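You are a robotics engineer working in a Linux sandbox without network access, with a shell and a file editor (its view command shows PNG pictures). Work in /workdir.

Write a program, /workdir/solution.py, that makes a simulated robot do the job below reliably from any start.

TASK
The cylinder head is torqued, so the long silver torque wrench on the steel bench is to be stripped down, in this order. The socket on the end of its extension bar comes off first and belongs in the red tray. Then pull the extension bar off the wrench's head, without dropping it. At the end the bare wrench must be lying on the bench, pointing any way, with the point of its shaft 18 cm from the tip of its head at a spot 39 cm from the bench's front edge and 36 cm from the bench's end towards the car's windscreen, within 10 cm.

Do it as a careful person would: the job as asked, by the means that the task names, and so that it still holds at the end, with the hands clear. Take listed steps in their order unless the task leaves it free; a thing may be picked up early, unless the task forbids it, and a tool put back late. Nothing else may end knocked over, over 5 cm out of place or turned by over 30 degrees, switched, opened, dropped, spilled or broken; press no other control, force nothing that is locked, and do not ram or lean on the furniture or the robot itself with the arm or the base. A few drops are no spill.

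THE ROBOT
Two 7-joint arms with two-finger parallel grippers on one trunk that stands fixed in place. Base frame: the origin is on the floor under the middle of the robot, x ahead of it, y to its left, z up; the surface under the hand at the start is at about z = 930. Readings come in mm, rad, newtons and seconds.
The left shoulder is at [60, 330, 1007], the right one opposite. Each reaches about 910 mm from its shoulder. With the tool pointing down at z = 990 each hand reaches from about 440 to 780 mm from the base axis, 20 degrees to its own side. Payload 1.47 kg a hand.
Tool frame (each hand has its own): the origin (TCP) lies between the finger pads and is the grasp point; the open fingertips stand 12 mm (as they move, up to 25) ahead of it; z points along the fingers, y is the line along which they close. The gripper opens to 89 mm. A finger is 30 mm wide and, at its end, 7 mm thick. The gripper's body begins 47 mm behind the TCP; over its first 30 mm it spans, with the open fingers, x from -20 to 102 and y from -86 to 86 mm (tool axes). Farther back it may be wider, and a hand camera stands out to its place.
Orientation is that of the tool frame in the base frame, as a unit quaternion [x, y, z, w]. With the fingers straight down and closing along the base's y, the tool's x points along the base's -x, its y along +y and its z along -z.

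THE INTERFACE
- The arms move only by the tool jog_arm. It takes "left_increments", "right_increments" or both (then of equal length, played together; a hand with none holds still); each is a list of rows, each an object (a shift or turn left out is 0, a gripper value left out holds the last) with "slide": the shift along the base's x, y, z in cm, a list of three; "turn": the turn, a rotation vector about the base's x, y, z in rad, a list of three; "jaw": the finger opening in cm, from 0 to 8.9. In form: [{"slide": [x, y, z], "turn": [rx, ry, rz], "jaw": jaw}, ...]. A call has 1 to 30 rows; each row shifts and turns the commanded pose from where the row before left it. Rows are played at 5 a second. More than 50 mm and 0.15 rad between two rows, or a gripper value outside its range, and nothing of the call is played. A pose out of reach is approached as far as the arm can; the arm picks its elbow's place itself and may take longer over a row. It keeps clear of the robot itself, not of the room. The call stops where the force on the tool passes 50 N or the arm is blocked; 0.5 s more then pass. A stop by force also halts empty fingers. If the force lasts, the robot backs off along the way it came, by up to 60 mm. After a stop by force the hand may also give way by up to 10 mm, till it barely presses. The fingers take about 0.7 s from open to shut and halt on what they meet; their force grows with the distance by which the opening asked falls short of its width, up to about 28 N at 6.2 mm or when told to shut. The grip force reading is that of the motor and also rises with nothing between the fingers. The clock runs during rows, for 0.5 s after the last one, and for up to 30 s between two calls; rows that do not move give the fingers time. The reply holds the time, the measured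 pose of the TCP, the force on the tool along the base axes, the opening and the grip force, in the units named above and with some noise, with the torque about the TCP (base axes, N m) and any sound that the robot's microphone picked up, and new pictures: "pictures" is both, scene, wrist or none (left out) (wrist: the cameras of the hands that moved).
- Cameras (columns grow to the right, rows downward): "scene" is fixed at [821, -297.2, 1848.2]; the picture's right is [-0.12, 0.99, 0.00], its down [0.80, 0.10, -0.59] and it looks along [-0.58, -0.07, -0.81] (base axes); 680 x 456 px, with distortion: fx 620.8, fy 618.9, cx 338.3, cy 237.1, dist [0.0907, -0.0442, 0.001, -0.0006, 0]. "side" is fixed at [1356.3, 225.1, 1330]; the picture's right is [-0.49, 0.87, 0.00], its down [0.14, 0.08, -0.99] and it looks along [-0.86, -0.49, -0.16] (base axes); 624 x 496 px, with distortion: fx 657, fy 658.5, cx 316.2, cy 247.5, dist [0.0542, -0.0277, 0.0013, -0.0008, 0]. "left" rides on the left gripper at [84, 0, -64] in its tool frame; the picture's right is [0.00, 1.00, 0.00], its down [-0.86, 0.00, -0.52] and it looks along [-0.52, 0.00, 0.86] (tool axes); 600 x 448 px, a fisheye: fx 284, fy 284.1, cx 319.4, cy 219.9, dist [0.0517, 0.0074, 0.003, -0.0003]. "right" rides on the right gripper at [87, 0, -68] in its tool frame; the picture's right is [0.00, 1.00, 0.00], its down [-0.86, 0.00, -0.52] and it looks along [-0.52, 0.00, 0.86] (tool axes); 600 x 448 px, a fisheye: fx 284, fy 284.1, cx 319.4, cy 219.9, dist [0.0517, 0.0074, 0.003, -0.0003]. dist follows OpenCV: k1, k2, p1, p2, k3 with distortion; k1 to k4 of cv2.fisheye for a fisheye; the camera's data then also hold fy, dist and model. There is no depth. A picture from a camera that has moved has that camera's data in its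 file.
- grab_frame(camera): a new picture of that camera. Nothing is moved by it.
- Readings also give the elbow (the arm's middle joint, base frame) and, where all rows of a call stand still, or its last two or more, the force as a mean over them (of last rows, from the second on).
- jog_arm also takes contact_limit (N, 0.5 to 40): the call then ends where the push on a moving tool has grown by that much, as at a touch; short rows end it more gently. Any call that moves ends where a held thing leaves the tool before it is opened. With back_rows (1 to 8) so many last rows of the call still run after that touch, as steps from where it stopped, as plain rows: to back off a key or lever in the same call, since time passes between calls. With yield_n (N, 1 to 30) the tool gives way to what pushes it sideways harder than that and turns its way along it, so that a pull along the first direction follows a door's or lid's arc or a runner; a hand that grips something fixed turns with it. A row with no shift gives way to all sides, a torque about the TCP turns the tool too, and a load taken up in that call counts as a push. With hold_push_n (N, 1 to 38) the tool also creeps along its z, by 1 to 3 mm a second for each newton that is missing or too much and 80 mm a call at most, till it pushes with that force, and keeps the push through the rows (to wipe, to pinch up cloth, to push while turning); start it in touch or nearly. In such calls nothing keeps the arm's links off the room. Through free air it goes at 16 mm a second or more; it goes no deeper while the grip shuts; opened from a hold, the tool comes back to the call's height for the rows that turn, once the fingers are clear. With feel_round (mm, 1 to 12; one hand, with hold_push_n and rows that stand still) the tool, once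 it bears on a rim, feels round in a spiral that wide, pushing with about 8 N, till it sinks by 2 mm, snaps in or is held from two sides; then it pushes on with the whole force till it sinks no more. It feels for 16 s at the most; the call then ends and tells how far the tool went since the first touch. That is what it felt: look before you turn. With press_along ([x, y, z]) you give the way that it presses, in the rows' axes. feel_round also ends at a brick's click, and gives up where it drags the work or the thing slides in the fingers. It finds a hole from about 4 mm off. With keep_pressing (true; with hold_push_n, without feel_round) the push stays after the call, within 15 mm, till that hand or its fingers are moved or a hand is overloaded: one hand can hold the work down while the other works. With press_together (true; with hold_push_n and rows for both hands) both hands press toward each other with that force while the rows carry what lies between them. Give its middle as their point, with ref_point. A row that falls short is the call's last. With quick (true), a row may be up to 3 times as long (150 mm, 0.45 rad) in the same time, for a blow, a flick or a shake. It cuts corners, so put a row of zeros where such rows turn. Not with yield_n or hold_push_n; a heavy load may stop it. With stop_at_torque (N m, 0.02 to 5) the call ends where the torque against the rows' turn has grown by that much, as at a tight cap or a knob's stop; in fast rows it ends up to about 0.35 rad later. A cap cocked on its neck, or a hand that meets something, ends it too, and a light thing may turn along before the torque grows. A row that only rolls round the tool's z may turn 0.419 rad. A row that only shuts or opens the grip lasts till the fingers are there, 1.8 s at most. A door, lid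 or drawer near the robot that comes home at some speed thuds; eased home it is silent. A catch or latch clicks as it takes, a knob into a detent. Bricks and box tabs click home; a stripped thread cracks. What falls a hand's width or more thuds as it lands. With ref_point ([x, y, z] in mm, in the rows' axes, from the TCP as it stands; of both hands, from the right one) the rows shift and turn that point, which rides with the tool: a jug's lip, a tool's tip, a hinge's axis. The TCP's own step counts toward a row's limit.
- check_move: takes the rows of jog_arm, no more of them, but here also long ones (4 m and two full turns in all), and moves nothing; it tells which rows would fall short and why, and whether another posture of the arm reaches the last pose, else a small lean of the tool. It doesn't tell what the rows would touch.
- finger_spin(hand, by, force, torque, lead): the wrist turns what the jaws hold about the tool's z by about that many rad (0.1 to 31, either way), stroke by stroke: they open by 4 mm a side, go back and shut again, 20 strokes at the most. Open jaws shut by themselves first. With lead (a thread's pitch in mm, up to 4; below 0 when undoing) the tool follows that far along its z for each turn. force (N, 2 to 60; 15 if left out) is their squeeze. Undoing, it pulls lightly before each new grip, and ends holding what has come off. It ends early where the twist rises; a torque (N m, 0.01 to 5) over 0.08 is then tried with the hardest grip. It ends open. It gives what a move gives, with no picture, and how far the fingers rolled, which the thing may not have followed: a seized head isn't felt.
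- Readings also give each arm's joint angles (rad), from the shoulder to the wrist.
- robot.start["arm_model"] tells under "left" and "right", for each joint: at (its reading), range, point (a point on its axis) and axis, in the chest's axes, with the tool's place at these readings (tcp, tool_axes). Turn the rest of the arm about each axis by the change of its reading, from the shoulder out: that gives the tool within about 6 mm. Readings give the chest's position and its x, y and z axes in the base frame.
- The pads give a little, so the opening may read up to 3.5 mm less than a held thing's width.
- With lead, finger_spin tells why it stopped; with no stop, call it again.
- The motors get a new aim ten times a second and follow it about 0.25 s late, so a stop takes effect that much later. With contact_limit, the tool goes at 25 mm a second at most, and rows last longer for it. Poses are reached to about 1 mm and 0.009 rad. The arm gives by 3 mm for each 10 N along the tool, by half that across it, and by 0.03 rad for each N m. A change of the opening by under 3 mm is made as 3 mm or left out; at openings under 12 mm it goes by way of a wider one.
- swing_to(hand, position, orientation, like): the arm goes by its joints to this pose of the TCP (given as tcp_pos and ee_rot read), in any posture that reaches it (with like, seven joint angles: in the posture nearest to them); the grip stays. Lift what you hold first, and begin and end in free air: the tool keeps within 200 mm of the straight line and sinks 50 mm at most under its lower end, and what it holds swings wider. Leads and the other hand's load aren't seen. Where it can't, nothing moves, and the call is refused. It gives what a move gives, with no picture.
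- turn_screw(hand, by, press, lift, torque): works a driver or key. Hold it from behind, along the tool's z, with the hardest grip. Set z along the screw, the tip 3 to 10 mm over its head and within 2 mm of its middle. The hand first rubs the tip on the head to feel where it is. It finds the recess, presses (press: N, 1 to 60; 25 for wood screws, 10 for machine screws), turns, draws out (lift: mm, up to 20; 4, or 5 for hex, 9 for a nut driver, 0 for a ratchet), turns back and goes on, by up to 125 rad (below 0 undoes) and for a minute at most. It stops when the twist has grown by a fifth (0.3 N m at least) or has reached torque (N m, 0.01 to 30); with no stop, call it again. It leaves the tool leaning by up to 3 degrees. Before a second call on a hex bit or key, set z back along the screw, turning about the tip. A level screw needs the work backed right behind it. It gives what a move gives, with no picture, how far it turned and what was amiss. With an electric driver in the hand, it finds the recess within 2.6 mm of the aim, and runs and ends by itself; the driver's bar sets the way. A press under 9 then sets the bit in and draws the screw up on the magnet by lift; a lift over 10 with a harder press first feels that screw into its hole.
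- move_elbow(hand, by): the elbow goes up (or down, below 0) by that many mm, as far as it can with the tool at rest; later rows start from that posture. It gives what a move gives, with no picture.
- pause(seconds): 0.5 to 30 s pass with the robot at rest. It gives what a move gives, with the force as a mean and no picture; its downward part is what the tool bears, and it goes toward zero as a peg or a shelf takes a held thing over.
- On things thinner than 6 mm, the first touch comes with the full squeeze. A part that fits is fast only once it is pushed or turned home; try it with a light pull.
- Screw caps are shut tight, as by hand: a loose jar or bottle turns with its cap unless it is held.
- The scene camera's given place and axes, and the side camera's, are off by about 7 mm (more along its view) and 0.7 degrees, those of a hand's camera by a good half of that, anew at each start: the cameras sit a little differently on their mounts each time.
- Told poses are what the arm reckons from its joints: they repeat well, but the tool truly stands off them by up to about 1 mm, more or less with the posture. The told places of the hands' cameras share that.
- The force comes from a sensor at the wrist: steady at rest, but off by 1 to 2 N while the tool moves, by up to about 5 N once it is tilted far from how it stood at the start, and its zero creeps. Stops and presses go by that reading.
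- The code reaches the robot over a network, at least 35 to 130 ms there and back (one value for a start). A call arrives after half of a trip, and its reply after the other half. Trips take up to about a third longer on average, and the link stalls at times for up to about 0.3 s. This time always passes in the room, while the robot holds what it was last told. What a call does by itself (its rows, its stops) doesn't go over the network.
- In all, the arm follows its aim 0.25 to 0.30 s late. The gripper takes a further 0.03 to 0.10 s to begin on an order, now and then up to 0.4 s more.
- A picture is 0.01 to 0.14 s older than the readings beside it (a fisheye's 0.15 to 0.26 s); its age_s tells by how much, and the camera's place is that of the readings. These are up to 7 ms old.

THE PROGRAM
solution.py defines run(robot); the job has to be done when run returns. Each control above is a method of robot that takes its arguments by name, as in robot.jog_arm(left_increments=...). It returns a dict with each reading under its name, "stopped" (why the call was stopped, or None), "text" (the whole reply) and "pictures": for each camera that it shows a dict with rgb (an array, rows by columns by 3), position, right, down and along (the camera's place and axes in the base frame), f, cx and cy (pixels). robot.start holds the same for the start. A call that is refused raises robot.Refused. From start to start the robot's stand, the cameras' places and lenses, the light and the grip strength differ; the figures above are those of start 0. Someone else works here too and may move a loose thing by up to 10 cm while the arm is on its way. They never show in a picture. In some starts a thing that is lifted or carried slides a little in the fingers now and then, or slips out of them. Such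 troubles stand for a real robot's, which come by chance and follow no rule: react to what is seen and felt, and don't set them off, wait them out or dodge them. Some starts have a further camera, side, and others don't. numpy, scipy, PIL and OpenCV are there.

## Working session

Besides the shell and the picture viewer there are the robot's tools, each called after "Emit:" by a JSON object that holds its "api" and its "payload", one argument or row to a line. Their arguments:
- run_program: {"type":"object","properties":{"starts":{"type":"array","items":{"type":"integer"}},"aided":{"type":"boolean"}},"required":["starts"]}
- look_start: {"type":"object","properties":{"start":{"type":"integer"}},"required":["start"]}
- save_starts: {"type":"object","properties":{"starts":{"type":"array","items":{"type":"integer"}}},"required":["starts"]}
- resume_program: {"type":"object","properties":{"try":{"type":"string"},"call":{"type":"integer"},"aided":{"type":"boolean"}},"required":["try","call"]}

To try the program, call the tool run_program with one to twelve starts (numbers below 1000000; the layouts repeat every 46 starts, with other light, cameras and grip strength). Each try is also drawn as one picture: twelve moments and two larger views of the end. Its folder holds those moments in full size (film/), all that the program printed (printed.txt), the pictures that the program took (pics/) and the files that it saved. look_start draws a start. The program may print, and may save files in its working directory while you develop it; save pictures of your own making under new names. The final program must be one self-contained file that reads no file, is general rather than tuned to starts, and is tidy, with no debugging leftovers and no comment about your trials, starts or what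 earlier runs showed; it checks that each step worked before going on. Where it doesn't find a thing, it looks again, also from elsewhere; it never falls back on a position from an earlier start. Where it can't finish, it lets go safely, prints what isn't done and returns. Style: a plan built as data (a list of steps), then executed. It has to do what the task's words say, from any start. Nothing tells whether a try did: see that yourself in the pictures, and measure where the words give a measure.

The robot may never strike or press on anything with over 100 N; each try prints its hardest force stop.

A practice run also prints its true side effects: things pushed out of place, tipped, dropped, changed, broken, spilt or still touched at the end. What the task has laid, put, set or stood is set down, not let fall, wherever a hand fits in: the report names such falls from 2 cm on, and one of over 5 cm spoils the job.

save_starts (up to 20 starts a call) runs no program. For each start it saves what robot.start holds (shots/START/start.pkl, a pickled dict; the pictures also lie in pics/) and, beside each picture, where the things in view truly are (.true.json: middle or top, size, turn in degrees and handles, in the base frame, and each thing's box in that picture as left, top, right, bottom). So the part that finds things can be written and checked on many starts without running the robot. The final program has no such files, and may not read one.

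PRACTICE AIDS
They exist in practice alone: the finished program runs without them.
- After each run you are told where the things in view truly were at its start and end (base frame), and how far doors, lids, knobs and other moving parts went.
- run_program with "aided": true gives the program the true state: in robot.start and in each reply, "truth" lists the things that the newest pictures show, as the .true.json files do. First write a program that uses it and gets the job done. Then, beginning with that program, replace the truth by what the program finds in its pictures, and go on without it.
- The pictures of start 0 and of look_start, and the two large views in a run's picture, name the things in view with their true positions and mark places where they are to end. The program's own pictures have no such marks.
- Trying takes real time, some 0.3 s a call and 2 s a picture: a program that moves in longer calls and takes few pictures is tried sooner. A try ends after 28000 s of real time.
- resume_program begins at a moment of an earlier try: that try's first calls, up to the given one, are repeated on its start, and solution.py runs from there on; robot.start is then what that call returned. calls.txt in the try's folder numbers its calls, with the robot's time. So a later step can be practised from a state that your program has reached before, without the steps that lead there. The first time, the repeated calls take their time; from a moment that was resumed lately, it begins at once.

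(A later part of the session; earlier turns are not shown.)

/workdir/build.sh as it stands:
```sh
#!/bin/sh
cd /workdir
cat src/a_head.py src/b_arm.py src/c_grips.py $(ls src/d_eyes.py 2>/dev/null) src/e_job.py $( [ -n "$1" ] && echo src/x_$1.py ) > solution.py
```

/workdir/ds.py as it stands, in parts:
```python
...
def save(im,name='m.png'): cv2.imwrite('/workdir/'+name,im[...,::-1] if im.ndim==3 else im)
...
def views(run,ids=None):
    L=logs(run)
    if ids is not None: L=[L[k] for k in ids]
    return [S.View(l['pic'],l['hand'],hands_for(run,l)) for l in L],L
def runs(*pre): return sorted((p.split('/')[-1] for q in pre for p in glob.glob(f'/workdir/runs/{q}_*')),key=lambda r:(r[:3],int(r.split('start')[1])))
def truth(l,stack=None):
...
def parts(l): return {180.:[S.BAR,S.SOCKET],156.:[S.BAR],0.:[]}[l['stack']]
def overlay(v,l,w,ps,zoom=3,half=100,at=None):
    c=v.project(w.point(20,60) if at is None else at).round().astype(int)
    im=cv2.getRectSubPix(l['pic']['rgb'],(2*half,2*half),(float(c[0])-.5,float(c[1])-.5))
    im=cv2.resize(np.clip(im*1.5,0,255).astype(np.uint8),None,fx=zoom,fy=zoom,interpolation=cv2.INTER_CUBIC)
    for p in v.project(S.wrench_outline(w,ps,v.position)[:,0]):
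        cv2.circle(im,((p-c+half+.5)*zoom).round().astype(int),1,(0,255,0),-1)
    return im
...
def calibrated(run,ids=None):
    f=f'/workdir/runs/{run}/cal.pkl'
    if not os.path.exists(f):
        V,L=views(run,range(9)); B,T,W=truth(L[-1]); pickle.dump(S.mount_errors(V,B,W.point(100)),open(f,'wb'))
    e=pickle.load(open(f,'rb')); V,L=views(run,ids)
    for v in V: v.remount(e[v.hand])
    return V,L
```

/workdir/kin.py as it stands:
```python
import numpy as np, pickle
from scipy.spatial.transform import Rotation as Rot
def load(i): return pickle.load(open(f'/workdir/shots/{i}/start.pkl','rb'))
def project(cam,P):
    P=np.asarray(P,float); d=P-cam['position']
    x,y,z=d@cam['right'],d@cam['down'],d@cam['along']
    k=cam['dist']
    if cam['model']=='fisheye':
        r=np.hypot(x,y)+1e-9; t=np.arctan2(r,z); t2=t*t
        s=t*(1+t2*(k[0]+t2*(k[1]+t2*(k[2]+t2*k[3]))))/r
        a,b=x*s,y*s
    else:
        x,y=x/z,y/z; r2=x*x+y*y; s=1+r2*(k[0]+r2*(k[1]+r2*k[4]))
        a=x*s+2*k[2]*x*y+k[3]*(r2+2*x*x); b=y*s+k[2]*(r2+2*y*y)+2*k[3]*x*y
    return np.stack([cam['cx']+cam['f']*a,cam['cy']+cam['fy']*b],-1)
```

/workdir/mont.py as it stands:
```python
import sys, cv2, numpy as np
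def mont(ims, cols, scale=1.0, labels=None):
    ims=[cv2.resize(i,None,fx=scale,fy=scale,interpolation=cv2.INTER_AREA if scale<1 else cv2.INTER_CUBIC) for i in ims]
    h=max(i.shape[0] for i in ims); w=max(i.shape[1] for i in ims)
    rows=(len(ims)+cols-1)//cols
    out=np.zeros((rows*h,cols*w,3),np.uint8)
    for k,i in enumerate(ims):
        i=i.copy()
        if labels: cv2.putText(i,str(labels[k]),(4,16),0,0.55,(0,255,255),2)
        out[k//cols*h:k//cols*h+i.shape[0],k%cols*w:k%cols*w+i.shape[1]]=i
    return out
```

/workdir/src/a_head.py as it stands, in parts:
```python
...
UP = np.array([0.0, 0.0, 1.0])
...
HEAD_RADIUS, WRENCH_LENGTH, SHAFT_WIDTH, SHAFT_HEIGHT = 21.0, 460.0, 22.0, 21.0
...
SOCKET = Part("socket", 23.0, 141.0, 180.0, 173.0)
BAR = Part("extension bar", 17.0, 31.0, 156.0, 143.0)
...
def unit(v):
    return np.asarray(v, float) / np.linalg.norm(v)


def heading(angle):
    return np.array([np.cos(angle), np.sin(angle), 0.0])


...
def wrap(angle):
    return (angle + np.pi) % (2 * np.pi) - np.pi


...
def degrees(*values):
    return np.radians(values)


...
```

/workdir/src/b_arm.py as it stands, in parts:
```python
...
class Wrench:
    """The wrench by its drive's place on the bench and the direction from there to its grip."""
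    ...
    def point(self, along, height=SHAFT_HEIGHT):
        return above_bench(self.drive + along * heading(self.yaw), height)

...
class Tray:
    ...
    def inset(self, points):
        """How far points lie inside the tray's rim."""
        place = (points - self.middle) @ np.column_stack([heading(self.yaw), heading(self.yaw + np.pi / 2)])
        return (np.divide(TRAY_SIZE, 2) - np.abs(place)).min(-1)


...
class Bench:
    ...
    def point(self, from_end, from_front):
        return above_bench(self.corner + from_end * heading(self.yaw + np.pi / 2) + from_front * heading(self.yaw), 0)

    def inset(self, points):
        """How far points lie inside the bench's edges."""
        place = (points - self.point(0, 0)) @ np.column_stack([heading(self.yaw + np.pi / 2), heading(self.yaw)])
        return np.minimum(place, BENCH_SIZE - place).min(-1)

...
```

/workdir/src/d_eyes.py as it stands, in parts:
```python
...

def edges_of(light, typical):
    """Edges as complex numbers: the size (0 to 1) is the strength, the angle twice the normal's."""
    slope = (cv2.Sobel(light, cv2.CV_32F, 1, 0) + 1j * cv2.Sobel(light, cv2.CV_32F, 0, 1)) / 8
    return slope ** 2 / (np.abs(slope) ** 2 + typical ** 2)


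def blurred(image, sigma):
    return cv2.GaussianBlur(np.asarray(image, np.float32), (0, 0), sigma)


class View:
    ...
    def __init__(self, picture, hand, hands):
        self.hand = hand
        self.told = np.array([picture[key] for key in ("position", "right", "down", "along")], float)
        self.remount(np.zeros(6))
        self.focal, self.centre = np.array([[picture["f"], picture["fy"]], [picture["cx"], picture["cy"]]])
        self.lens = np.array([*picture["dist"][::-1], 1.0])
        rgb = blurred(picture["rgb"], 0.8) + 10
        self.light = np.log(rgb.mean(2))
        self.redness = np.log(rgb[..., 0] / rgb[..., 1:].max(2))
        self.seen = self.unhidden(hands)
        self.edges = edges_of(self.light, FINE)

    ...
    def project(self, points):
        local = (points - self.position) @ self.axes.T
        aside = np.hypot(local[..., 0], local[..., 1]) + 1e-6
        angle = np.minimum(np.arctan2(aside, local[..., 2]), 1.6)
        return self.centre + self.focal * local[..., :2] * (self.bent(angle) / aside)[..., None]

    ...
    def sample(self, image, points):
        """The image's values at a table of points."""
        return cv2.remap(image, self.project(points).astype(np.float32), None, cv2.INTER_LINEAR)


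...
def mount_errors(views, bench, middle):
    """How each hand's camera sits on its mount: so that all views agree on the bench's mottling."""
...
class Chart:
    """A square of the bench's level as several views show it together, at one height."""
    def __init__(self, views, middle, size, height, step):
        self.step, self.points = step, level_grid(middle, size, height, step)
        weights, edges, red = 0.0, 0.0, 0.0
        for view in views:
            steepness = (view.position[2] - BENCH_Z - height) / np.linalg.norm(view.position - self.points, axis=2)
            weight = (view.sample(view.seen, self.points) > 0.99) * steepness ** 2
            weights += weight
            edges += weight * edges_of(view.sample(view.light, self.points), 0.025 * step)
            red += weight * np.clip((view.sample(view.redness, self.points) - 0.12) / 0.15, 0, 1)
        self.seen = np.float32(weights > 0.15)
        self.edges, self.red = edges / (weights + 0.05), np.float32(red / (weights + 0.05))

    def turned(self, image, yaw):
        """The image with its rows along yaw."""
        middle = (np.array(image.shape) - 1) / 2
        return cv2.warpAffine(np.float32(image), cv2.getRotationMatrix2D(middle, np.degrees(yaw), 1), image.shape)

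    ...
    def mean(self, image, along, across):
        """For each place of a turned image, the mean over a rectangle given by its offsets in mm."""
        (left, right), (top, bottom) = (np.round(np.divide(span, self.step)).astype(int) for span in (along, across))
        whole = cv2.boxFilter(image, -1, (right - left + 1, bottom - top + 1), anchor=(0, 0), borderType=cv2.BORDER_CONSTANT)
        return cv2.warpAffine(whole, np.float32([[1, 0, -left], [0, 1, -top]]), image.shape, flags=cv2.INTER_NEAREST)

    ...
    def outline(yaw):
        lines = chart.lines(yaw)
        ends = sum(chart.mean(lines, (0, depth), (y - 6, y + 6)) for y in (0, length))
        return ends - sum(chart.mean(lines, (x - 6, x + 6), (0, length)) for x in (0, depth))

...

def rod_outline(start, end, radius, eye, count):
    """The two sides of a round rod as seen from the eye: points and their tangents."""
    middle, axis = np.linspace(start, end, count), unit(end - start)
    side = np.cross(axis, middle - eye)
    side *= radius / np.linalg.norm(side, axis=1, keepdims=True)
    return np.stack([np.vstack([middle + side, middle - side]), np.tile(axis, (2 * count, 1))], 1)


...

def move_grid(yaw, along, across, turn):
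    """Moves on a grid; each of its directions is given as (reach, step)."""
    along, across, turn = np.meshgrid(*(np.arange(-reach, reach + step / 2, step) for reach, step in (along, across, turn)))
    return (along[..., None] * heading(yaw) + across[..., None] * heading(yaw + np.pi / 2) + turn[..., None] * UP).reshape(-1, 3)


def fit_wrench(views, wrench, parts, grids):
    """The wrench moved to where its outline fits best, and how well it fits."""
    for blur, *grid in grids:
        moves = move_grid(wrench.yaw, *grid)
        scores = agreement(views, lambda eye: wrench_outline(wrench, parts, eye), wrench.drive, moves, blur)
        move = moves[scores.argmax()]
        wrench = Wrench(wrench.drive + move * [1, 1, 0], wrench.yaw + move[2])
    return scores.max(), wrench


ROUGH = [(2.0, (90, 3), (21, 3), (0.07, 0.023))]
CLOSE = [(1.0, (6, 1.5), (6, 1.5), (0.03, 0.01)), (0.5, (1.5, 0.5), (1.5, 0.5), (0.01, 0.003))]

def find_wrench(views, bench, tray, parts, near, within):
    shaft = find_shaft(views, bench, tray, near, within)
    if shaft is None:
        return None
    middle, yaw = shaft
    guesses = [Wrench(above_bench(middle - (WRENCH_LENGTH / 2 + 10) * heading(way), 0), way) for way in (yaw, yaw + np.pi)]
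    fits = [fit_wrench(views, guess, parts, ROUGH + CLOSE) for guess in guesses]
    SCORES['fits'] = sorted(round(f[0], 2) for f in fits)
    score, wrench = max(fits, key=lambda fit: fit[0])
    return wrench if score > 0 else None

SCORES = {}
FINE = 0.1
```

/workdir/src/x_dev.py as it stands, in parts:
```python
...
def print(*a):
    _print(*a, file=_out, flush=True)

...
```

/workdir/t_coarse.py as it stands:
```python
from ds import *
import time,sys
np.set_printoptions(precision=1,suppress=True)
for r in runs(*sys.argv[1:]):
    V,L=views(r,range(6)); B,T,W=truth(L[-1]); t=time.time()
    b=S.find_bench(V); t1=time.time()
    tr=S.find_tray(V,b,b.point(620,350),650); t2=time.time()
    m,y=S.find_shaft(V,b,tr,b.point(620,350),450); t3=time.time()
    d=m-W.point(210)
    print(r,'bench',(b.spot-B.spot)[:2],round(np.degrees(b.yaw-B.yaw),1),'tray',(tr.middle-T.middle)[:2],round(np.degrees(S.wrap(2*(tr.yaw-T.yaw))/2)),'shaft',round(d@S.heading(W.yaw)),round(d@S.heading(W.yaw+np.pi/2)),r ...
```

```bash
cd /workdir && python - <<'E'
p='src/d_eyes.py'
s=open(p).read()
a=s.index('def rod_outline'); b=s.index('def move_grid')
s=s[:a]+'''# An outline has a row for each of its points: the place, the tangent, and +1 for an edge or -1 for none.

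def line_outline(start, end, count, sign=1):
    places = start + (end - start) * (np.arange(count)[:, None] + 0.5) / count
    return np.column_stack([places, np.tile([*unit(end - start), sign], (count, 1))])


def rod_outline(start, end, radius, eye, count):
    side = radius * unit(np.cross(end - start, start - eye))
    return np.vstack([line_outline(start + way, end + way, count) for way in (side, -side)])


def ring_outline(middle, radius, angles):
    return np.array([[*(middle + radius * heading(angle)), *heading(angle + np.pi / 2), 1] for angle in angles])


def part_outline(part, foot, eye):
    """A part that stands upright with its lower end at foot."""
    top, all_round = foot + (part.top - part.foot) * UP, np.radians(np.arange(0, 360, 20))
    if part is SOCKET:
        return np.vstack([rod_outline(foot, top, part.width / 2, eye, 6), ring_outline(top, part.width / 2, all_round),
                          ring_outline(top, 9, all_round)])
    return np.vstack([rod_outline(foot, foot + 24 * UP, 12, eye, 3),
                      rod_outline(foot + 32 * UP, top - 16 * UP, part.width / 2, eye, 12)])


def face_outline(wrench, corners):
    """A flat face on top of the wrench, by the corners (along, across) of one of its halves."""
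    lines = [line_outline(wrench.point(corners[0][0] + 12, BAR.foot), wrench.point(corners[-1][0] - 8, BAR.foot), 6, -1)]
    for side in heading(wrench.yaw + np.pi / 2) * [[1], [-1]]:
        points = [wrench.point(along, BAR.foot) + across * side for along, across in corners]
        lines += [line_outline(a, b, 2 + int(np.linalg.norm(b - a) / 16)) for a, b in zip(points, points[1:])]
    return np.vstack(lines)


def head_outline(wrench, parts, eye):
    return np.vstack([ring_outline(wrench.point(0, BAR.foot), 19, wrench.yaw + np.radians(np.arange(90, 271, 15))),
                      face_outline(wrench, [(3, 19), (32, 13.5), (48, 8.5), (48, 0)]),
                      *(part_outline(part, wrench.point(0, part.foot), eye) for part in parts)])


def wrench_outline(wrench, parts, eye):
    return np.vstack([head_outline(wrench, parts, eye),
                      rod_outline(wrench.point(52), wrench.point(238), SHAFT_WIDTH / 2, eye, 6),
                      rod_outline(wrench.point(52), wrench.point(238), 3, eye, 4),
                      face_outline(wrench, [(242, 0), (242, 10.5), (325, 10.5), (325, 0)]),
                      rod_outline(wrench.point(352, 17), wrench.point(438, 17), 15, eye, 3)])


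def agreement(views, outline, pivot, moves, blur):
    """How well the views' edges follow an outline, for each move (x, y, turn about the pivot) of it."""
    total, count = 0.0, 0.0
    for view in views:
        points, tangents, signs = np.hsplit(outline(view.position), [3, 6])
        running = (view.project(points + tangents) - view.project(points)) @ [1, 1j]
        normal, weight = -signs[:, 0] * np.exp(2j * np.angle(running)), np.minimum(np.abs(running), 1.0)
        spread = max(blur * view.focal[0] / np.linalg.norm(pivot - view.position), 0.3)
        layers = blurred(np.dstack([view.edges.real, view.edges.imag, view.seen]) * view.seen[..., None], spread)
        found = view.sample(layers, points + moves[:, None] * [1, 1, 0] + moves[:, None, 2:] * np.cross(UP, points - pivot))
        total += (found[..., 0] * normal.real + found[..., 1] * normal.imag) @ weight
        count += found[..., 2] @ weight + 0.2 * weight.sum()
    return total / count


'''+s[b:]
s=s.replace('''def fit_wrench(views, wrench, parts, grids):''','''def fit_wrench(views, outline, wrench, parts, grids):''').replace("lambda eye: wrench_outline(wrench, parts, eye)","lambda eye: outline(wrench, parts, eye)").replace("fit_wrench(views, guess, parts","fit_wrench(views, wrench_outline, guess, parts")
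s=s.replace("CLOSE = [","AROUND = [(1.5, (110, 2.5), (110, 2.5), (0, 1)), (0.5, (2.5, 0.5), (2.5, 0.5), (0, 1))]\nCLOSE = [")
open(p,'w').write(s)
p='ds.py'
s=open(p).read().replace("v.position)[:,0]","v.position)[:,:3]")
open(p,'w').write(s)
E
./build.sh; cat > t_fit.py <<'E'
from ds import *
import time,sys
np.set_printoptions(precision=1,suppress=True,linewidth=200)
def err(w,W):
    d=w.drive-W.drive; return '%4.1f %4.1f %4.1f'%(d@S.heading(W.yaw),d@S.heading(W.yaw+np.pi/2),np.degrees(S.wrap(w.yaw-W.yaw)))
for r in runs(*sys.argv[1:]):
    V,L=calibrated(r); out=[]
    V0,_=views(r,range(6)); B,T,W=truth(L[5]); S.mount_errors(V0,B,W.point(100))
    sets=[(V0,L[5],450)]+[(V[a:b],L[b-1],150) for a,b in ((6,9),(15,18),(25,26)) if b<=len(V)]
    t=time.time()
    for vs,l,within in sets:
        B,T,W=truth(l)
        w=S.find_wrench(vs,B,T,parts(l),W.point(210)+[30,-20,0],within)
        out.append(f"{err(w,W)} {S.SCORES['shaft']:.2f} {S.SCORES['fits'][1]:.2f}/{S.SCORES['fits'][0]:.2f}")
    for k in (9,18):
        W=truth(L[k])[2]; sc,w=S.fit_wrench([V[k]],S.head_outline,S.Wrench(W.drive+[20,-11,0],W.yaw),parts(L[k]),S.AROUND)
        out.append(f"{err(w,W)[:9]} {sc:.2f}")
    print(r[9:].ljust(2),round(time.time()-t),' |'.join(out))
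E
python t_fit.py 007 008
```

```text
0  4  0.8  2.0 -0.0 0.67 0.30/0.10 | 0.3  1.5 -0.0 0.74 0.34/0.19 | 0.8 -1.0  0.4 0.78 0.29/0.20 | 0.3 -1.8  0.5 0.63 0.32/0.18 | 0.4  0.9 0.45 | 0.8 -0.2 0.35
1  4  1.7 -3.6  0.5 0.73 0.20/0.11 | 0.3  0.5  1.1 0.67 0.31/0.15 | 0.2  0.7  1.2 0.69 0.21/0.15 | 1.1 -2.7 -0.1 0.69 0.26/0.23 | 0.4  0.5 0.38 | 2.4 -1.4 0.22
2  4 -0.0  1.6 -0.5 0.81 0.29/0.13 |-0.5  2.1  1.2 0.76 0.31/0.17 |-0.5  2.1  0.8 0.73 0.22/0.21 |-0.1  2.1 0.30 |117.9 -65 0.12
3  4  0.8  0.5 -0.0 0.69 0.31/0.10 | 0.3  0.5 -0.0 0.77 0.34/0.20 | 0.3 -2.0  0.4 0.80 0.29/0.20 | 0.3 -1.7  0.5 0.68 0.32/0.18 |-0.1  0.4 0.47 | 0.4 -1.1 0.34
4  4  3.2 -3.7  0.8 0.77 0.23/0.10 | 0.7  1.4  0.9 0.67 0.32/0.13 | 1.8 -3.0  0.2 0.66 0.29/0.18 | 2.2 -3.4  0.1 0.66 0.32/0.25 | 1.4  1.0 0.40 | 3.8 -1.3 0.25
5  4  0.5  1.6  0.3 0.77 0.31/0.13 |-0.5  1.7  1.4 0.73 0.31/0.17 |-1.5  1.8  0.8 0.72 0.24/0.21 | 1.0 -1.7  0.5 0.69 0.30/0.17 |-2.1  2.6 0.34 |-1.8 -1.9 0.27
6  4  1.3  0.5 -0.0 0.71 0.32/0.10 |-0.2  1.0  0.2 0.76 0.35/0.20 |-0.1 -1.5  0.6 0.76 0.29/0.20 | 0.3 -2.3  0.6 0.68 0.34/0.20 | 0.4  0.9 0.46 |-0.6 -1.1 0.35
7  4  3.2 -2.6  0.8 0.74 0.22/0.10 |-0.3  0.9 -0.2 0.55 0.33/0.14 |-0.2 -1.1  0.4 0.58 0.27/0.15 |-0.7 -2.8  0.7 0.55 0.33/0.22 |-0.1  2.0 0.40 | 2.9 -0.9 0.25
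8  4  2.0 -0.4  0.1 0.83 0.31/0.14 | 2.5  2.6  1.2 0.75 0.31/0.17 | 4.0  2.3  1.2 0.74 0.23/0.21 | 7.0  1.0 -0.9 0.60 0.29/0.20 | 1.4  2.1 0.33 | 2.7 -1.4 0.26
9  3  1.8 -0.1 -0.0 0.71 0.29/0.11 |-0.2  1.4 -0.0 0.76 0.33/0.18 | 0.3 -1.0  0.8 0.78 0.28/0.21 |-0.2 -1.2  0.5 0.68 0.31/0.18 |-0.1  0.4 0.48 |-0.7 -0.7 0.36
10 4  1.7 -2.1  0.6 0.81 0.23/0.10 |-0.3  1.4  1.2 0.69 0.32/0.14 |-0.2 -2.4  0.4 0.66 0.24/0.17 | 0.2 -1.8  0.3 0.69 0.30/0.23 | 0.4  1.0 0.42 | 1.9 -0.4 0.26
11 4  0.5  0.6 -0.5 0.85 0.28/0.12 |-0.0  1.6  1.0 0.73 0.32/0.17 | 1.0  0.8  1.0 0.70 0.24/0.20 | 2.3 -0.6 -0.4 0.74 0.29/0.16 |-0.6  2.6 0.34 |-1.8 -3.9 0.20
12 4  1.3 -0.2  0.0 0.68 0.30/0.11 | 0.8  0.5 -0.2 0.78 0.33/0.18 | 0.3 -2.6  0.5 0.79 0.28/0.20 | 0.8 -1.2 -0.3 0.70 0.31/0.20 | 0.9 -0.1 0.45 | 0.4 -1.1 0.35
13 4  3.2 -2.6  0.5 0.71 0.23/0.10 | 0.2  1.0  1.3 0.63 0.34/0.13 | 0.6 -3.1  0.4 0.60 0.25/0.15 | 0.8 -3.8  3.0 0.62 0.27/0.21 | 0.4  1.0 0.42 | 2.4 -0.9 0.21
14 3  1.0  1.6  0.2 0.82 0.31/0.14 |-0.5  2.6 -0.5 0.75 0.31/0.18 | 0.5  2.3  1.1 0.73 0.23/0.21 |-0.1 -1.2  0.4 0.73 0.33/0.17 |-1.1  2.6 0.33 |120.7 -64 0.13
```

```bash
cd /workdir && python - <<'E'
from ds import *
ims=[]
for r,k in (('007_start2',18),('008_start14',18),('008_start13',18),('008_start13',25),('008_start8',15),('008_start8',16),('008_start8',17),('008_start8',25)):
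    V,L=calibrated(r,[k]); v,l=V[0],L[0]; W=truth(l)[2]
    l['pic']['rgb'][v.seen==0,2]=160
    ims.append(overlay(v,l,W,parts(l),2,120))
save(mont(ims,4))
E
```

```text
(no output)
```

View /workdir/m.png

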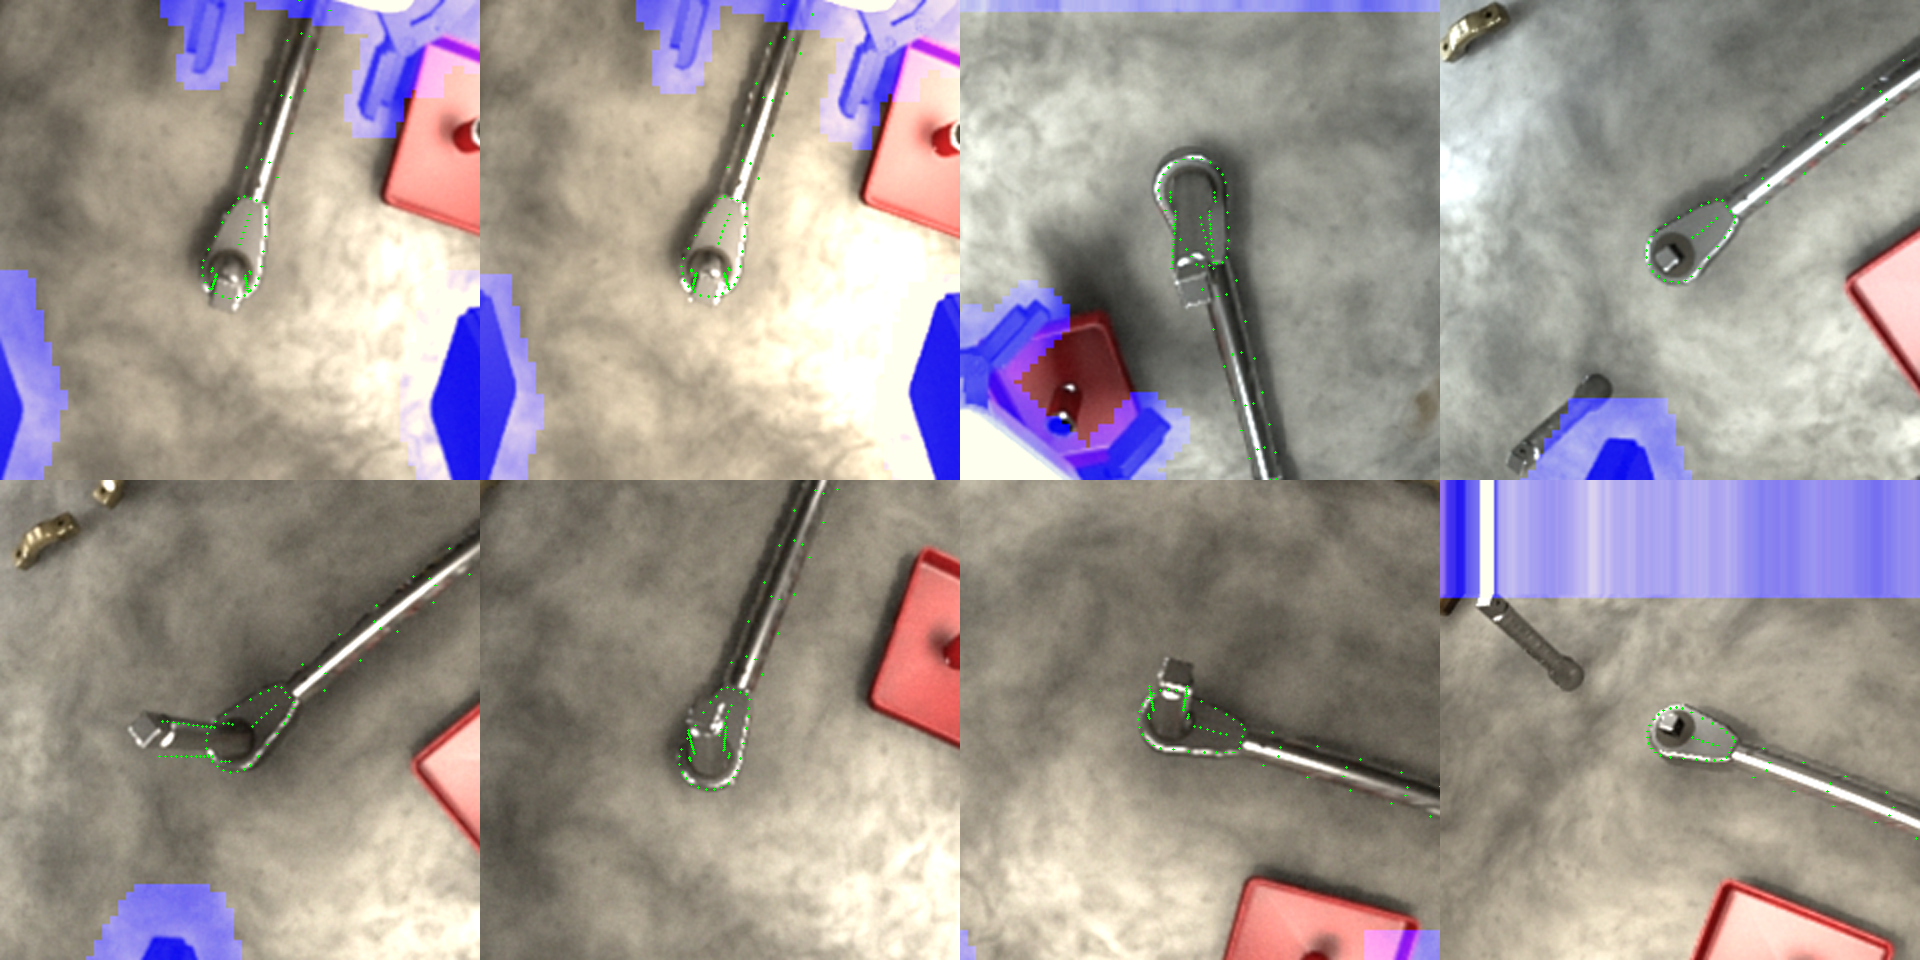

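```bash
cd /workdir && python - <<'E'
p='src/d_eyes.py'
s=open(p).read()
a=s.index('def edges_of'); b=s.index('def blurred')
s=s[:a]+'''def edges_of(light, typical):
    """Steps and thin lines as complex numbers: the size (0 to 1) is the strength, the angle twice the normal's."""
    dx, dy, dxx, dyy, dxy = (cv2.Sobel(light, cv2.CV_32F, *order) for order in ((1, 0), (0, 1), (2, 0), (0, 2), (1, 1)))
    energy = ((dx + 1j * dy) / 8) ** 2 + RIDGE * (dxx - dyy + 2j * dxy) * (dxx + dyy) / 16
    return energy / (np.abs(energy) + typical ** 2)


'''+s[b:]
s+="RIDGE = 1.5\n"
open(p,'w').write(s)
E
./build.sh; cat > t_tune.py <<'E'
from ds import *
import time,sys
np.set_printoptions(precision=2,suppress=True,linewidth=200)
def err(w,W):
    d=w.drive-W.drive; return [d@S.heading(W.yaw),d@S.heading(W.yaw+np.pi/2),np.degrees(S.wrap(w.yaw-W.yaw))]
D=[calibrated(r) for r in runs('007','008')]
for S.RIDGE,fine in ((0,.1),(0,.04),(1.5,.1),(1.5,.05),(1.5,.03),(3,.07),(3,.04)):
    res={}
    for V,L in D:
        for v in V: v.edges=S.edges_of(v.light,fine)
        for a,b in ((6,9),(9,11),(15,18),(18,20),(25,26)):
            if b>len(V): continue
            W=truth(L[b-1])[2]
            sc,w=S.fit_wrench(V[a:b],S.wrench_outline,S.Wrench(W.drive+[2.2,-1.3,0],W.yaw+.01),parts(L[b-1]),S.CLOSE)
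            m=S.move_grid(W.yaw,(110,3),(30,3),(0,1)); s=S.agreement(V[a:b],lambda e:S.wrench_outline(w,parts(L[b-1]),e),w.drive,m,1.0)
            res.setdefault(a,[]).append(err(w,W)+[sc,s[np.hypot(m[:,0],m[:,1])>12].max()/s.max()])
    print(S.RIDGE,fine)
    for a,r in res.items():
        r=np.array(r); print('   ',a,'mean',r.mean(0),'sd',r.std(0)[:3],'maxerr',np.abs(r).max(0)[:3],'min score',r[:,3].min().round(2),'rival',r[:,4].max().round(2))
E
python t_tune.py
```

```text
0 0.1
    6 mean [0.2  1.47 0.56 0.32 0.3 ] sd [0.86 0.77 0.64] maxerr [2.78 2.72 1.26] min score 0.31 rival 0.34
    9 mean [ 0.24  0.83 -0.18  0.3   0.36] sd [1.01 1.05 0.39] maxerr [2.21 2.68 1.03] min score 0.25 rival 0.52
    15 mean [ 0.51 -0.39  0.64  0.26  0.61] sd [1.25 1.96 0.32] maxerr [4.26 2.86 1.26] min score 0.21 rival 0.76
    18 mean [ 0.42 -0.29  0.05  0.27  0.57] sd [1.34 1.23 0.48] maxerr [3.   2.33 1.15] min score 0.2 rival 0.82
    25 mean [ 1.15 -1.89  0.45  0.31  0.65] sd [1.86 0.99 0.75] maxerr [7.31 3.86 2.92] min score 0.26 rival 0.77
0 0.04
    6 mean [0.14 1.4  0.29 0.44 0.33] sd [0.8  0.92 0.63] maxerr [2.27 3.21 1.2 ] min score 0.42 rival 0.37
    9 mean [ 0.07  0.93 -0.22  0.39  0.4 ] sd [1.03 1.07 0.48] maxerr [2.21 2.68 1.38] min score 0.33 rival 0.5
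    15 mean [ 0.28 -0.39  0.5   0.36  0.67] sd [1.22 2.39 0.27] maxerr [2.23 3.72 0.92] min score 0.33 rival 0.75
    18 mean [ 0.11 -0.29  0.08  0.38  0.62] sd [1.82 1.17 0.34] maxerr [4.21 2.33 0.69] min score 0.32 rival 0.82
    25 mean [ 0.65 -1.68  0.41  0.44  0.66] sd [1.03 2.11 0.49] maxerr [3.27 5.21 1.26] min score 0.39 rival 0.73
1.5 0.1
    6 mean [ 0.24  0.8  -0.05  0.42  0.3 ] sd [0.78 0.78 0.34] maxerr [2.79 2.72 0.63] min score 0.37 rival 0.36
    9 mean [ 0.28  0.4  -0.06  0.4   0.33] sd [1.18 0.96 0.4 ] maxerr [2.8  2.11 0.8 ] min score 0.33 rival 0.42
    15 mean [ 0.01 -0.26  0.32  0.35  0.57] sd [1.36 1.15 0.27] maxerr [3.79 2.37 1.03] min score 0.29 rival 0.65
    18 mean [ 0.65 -0.46  0.05  0.37  0.55] sd [1.33 1.16 0.26] maxerr [3.   2.33 0.52] min score 0.29 rival 0.8
    25 mean [ 1.08 -1.96  0.5   0.4   0.61] sd [1.51 1.42 0.36] maxerr [5.31 3.82 0.86] min score 0.31 rival 0.66
1.5 0.05
    6 mean [ 0.21  0.77 -0.    0.52  0.33] sd [0.77 0.75 0.32] maxerr [2.79 2.72 0.57] min score 0.48 rival 0.36
    9 mean [ 0.11  0.63 -0.08  0.47  0.37] sd [1.28 1.02 0.37] maxerr [2.8  2.18 0.8 ] min score 0.39 rival 0.47
    15 mean [ 0.11 -0.29  0.27  0.44  0.6 ] sd [1.31 1.15 0.24] maxerr [3.79 2.37 0.86] min score 0.39 rival 0.66
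    18 mean [ 0.18 -0.26 -0.03  0.46  0.58] sd [1.6  1.22 0.27] maxerr [3.21 2.21 0.52] min score 0.39 rival 0.79
    25 mean [ 0.61 -1.89  0.53  0.51  0.63] sd [1.18 1.93 0.41] maxerr [3.33 4.34 1.09] min score 0.45 rival 0.7
1.5 0.03
    6 mean [ 0.07  1.03 -0.    0.55  0.34] sd [0.72 0.75 0.32] maxerr [2.29 3.22 0.8 ] min score 0.52 rival 0.37
    9 mean [ 0.08  0.73 -0.07  0.5   0.38] sd [1.41 1.15 0.42] maxerr [2.8  3.12 1.15] min score 0.41 rival 0.44
    15 mean [-0.02 -0.26  0.24  0.48  0.62] sd [1.33 1.12 0.26] maxerr [3.79 2.37 0.92] min score 0.44 rival 0.7
    18 mean [ 0.12 -0.23 -0.11  0.49  0.61] sd [1.65 1.29 0.37] maxerr [3.71 2.72 0.8 ] min score 0.43 rival 0.8
    25 mean [ 0.51 -2.15  0.61  0.56  0.65] sd [1.27 1.97 0.48] maxerr [3.33 4.34 1.6 ] min score 0.51 rival 0.71
3 0.07
    6 mean [0.21 0.83 0.1  0.5  0.32] sd [0.79 0.88 0.31] maxerr [2.29 2.72 0.63] min score 0.46 rival 0.36
    9 mean [ 0.17  0.57 -0.09  0.46  0.35] sd [1.31 1.02 0.39] maxerr [2.8  2.18 0.8 ] min score 0.38 rival 0.44
    15 mean [-0.52 -0.13  0.28  0.43  0.59] sd [1.27 1.06 0.3 ] maxerr [2.77 1.84 0.92] min score 0.39 rival 0.66
    18 mean [ 0.48 -0.32 -0.11  0.44  0.57] sd [1.34 1.14 0.41] maxerr [2.5  1.83 1.15] min score 0.36 rival 0.82
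    25 mean [ 0.58 -2.18  0.58  0.49  0.63] sd [1.11 1.45 0.36] maxerr [2.83 4.34 1.09] min score 0.42 rival 0.7
3 0.04
    6 mean [0.11 0.96 0.05 0.55 0.34] sd [0.82 0.86 0.31] maxerr [2.29 2.72 0.8 ] min score 0.51 rival 0.36
    9 mean [ 0.07  0.73 -0.1   0.5   0.37] sd [1.31 1.17 0.42] maxerr [2.8  3.12 1.15] min score 0.41 rival 0.42
    15 mean [-0.49  0.1   0.22  0.48  0.61] sd [1.13 1.23 0.32] maxerr [2.77 2.23 0.92] min score 0.44 rival 0.69
    18 mean [ 0.05 -0.26 -0.16  0.49  0.59] sd [1.62 1.41 0.4 ] maxerr [3.71 2.72 0.97] min score 0.43 rival 0.77
    25 mean [ 0.61 -1.93  0.59  0.55  0.65] sd [1.18 2.23 0.53] maxerr [2.83 4.72 1.6 ] min score 0.5 rival 0.72
```

```bash
cd /workdir && python - <<'E'
p='src/d_eyes.py'
s=open(p).read()
s=s.replace("RIDGE * (dxx - dyy + 2j * dxy) * (dxx + dyy) / 16","0.16 * (dxx - dyy + 2j * dxy) * (dxx + dyy)").replace("RIDGE = 1.5\n","").replace("FINE = 0.1\n","").replace("edges_of(self.light, FINE)","edges_of(self.light, 0.06)")
s=s.replace('''        weights, edges, red = 0.0, 0.0, 0.0
''','''        weights = edges = busy = red = 0.0
''').replace('''            weights += weight
            edges += weight * edges_of(view.sample(view.light, self.points), 0.025 * step)
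''','''            own = edges_of(view.sample(view.light, self.points), 0.025 * step)
            weights += weight
            edges += weight * own
            busy += weight * np.abs(own) ** 2
''').replace('''        self.edges, self.red = edges / (weights + 0.05), np.float32(red / (weights + 0.05))
''','''        self.edges, self.busy, self.red = (layer / (weights + 0.05) for layer in (edges, busy, red))
''')
open(p,'w').write(s)
E
./build.sh; python t_coarse.py 007 008 | cut -c1-150; python - <<'E'
from ds import *
ims=[]
for r in ('008_start3','008_start4','008_start5','008_start6','008_start13','008_start8'):
    V,L=calibrated(r,range(9)); B,T,W=truth(L[-1])
    c=S.Chart(V,B.point(620,350),1400,6,3.0)
    b=S.blurred(c.busy,2)
    im=np.stack([np.clip(b*600,0,255),np.clip(b*600,0,255)*(b<0.2),(1-c.seen)*120+(B.inset(c.points)<0)*80],-1).astype(np.uint8)
    ims.append(np.stack([c.turned(im[...,k],B.yaw+np.pi/2) for k in range(3)],-1).astype(np.uint8)[105:360,20:-20])
save(mont(ims,3,1.5))
E
```

```text
007_start0 bench [ 0.6 -3.6] 0.0 tray [ 6.4 -2.8] -1 shaft 48 6 -0.5 {'bench': 1.44, 'tray': 1.57, 'shaft': 0.86} [0.8 0.3 0.5]
007_start1 bench [-3.5 -2.8] 0.0 tray [4.5 1. ] 2 shaft 40 -2 -0.7 {'bench': 1.13, 'tray': 1.52, 'shaft': 0.99} [0.6 0.3 0.5]
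007_start2 bench [-4.  2.] 0.0 tray [ 2.8 -0.8] -2 shaft 41 5 0.4 {'bench': 1.98, 'tray': 1.71, 'shaft': 1.07} [0.7 0.3 0.5]
008_start3 bench [-3.6  0.7] 0.0 tray [-0.8 -7. ] -1 shaft 15 2 1.5 {'bench': 1.58, 'tray': 1.57, 'shaft': 0.98} [0.8 0.3 0.5]
008_start4 bench [ 0.7 -7. ] 0.0 tray [ 0.2 -4.4] -2 shaft 42 -1 -0.7 {'bench': 1.55, 'tray': 1.61, 'shaft': 1.04} [0.7 0.3 0.5]
008_start5 bench [-4.  2.] 0.0 tray [0.6 6.5] 2 shaft 33 -3 0.4 {'bench': 1.93, 'tray': 1.68, 'shaft': 1.0} [0.7 0.3 0.5]
008_start6 bench [12.4 -4.5] 1.0 tray [ 8.8 -0.9] -1 shaft 12 9 1.5 {'bench': 1.22, 'tray': 1.56, 'shaft': 0.72} [0.7 0.3 0.4]
008_start7 bench [5.  5.7] 0.0 tray [1.8 4.6] -1 shaft 48 10 -0.7 {'bench': 1.38, 'tray': 1.58, 'shaft': 0.98} [0.6 0.3 0.5]
008_start8 bench [2. 2.] 0.0 tray [ 0.8 -0.6] -2 shaft 37 -1 0.4 {'bench': 1.83, 'tray': 1.66, 'shaft': 1.08} [0.7 0.3 0.4]
008_start9 bench [ 0.6 -3.6] 0.0 tray [ 0.8 -2.7] -1 shaft 19 5 1.5 {'bench': 1.53, 'tray': 1.68, 'shaft': 1.02} [0.8 0.3 0.6]
008_start10 bench [-3.5 -2.8] 0.0 tray [-1.7  2.5] -1 shaft 36 -2 -0.7 {'bench': 1.51, 'tray': 1.59, 'shaft': 1.04} [0.7 0.3 0.4]
008_start11 bench [2. 2.] 0.0 tray [ 0.8 -0.6] -2 shaft 37 -1 0.4 {'bench': 1.76, 'tray': 1.6, 'shaft': 1.05} [0.7 0.3 0.5]
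008_start12 bench [0.6 4.9] 0.0 tray [0.7 0.1] -1 shaft 25 7 1.5 {'bench': 1.62, 'tray': 1.67, 'shaft': 1.02} [0.7 0.3 0.4]
008_start13 bench [-3.5 -2.8] 0.0 tray [ 0.9 -0.5] -1 shaft 40 -2 -0.7 {'bench': 1.51, 'tray': 1.62, 'shaft': 0.92} [0.7 0.3 0.5]
008_start14 bench [ 2. -4.] 0.0 tray [1.1 1.4] -2 shaft 15 2 0.4 {'bench': 1.9, 'tray': 1.69, 'shaft': 1.03} [0.8 0.3 0.4]
```

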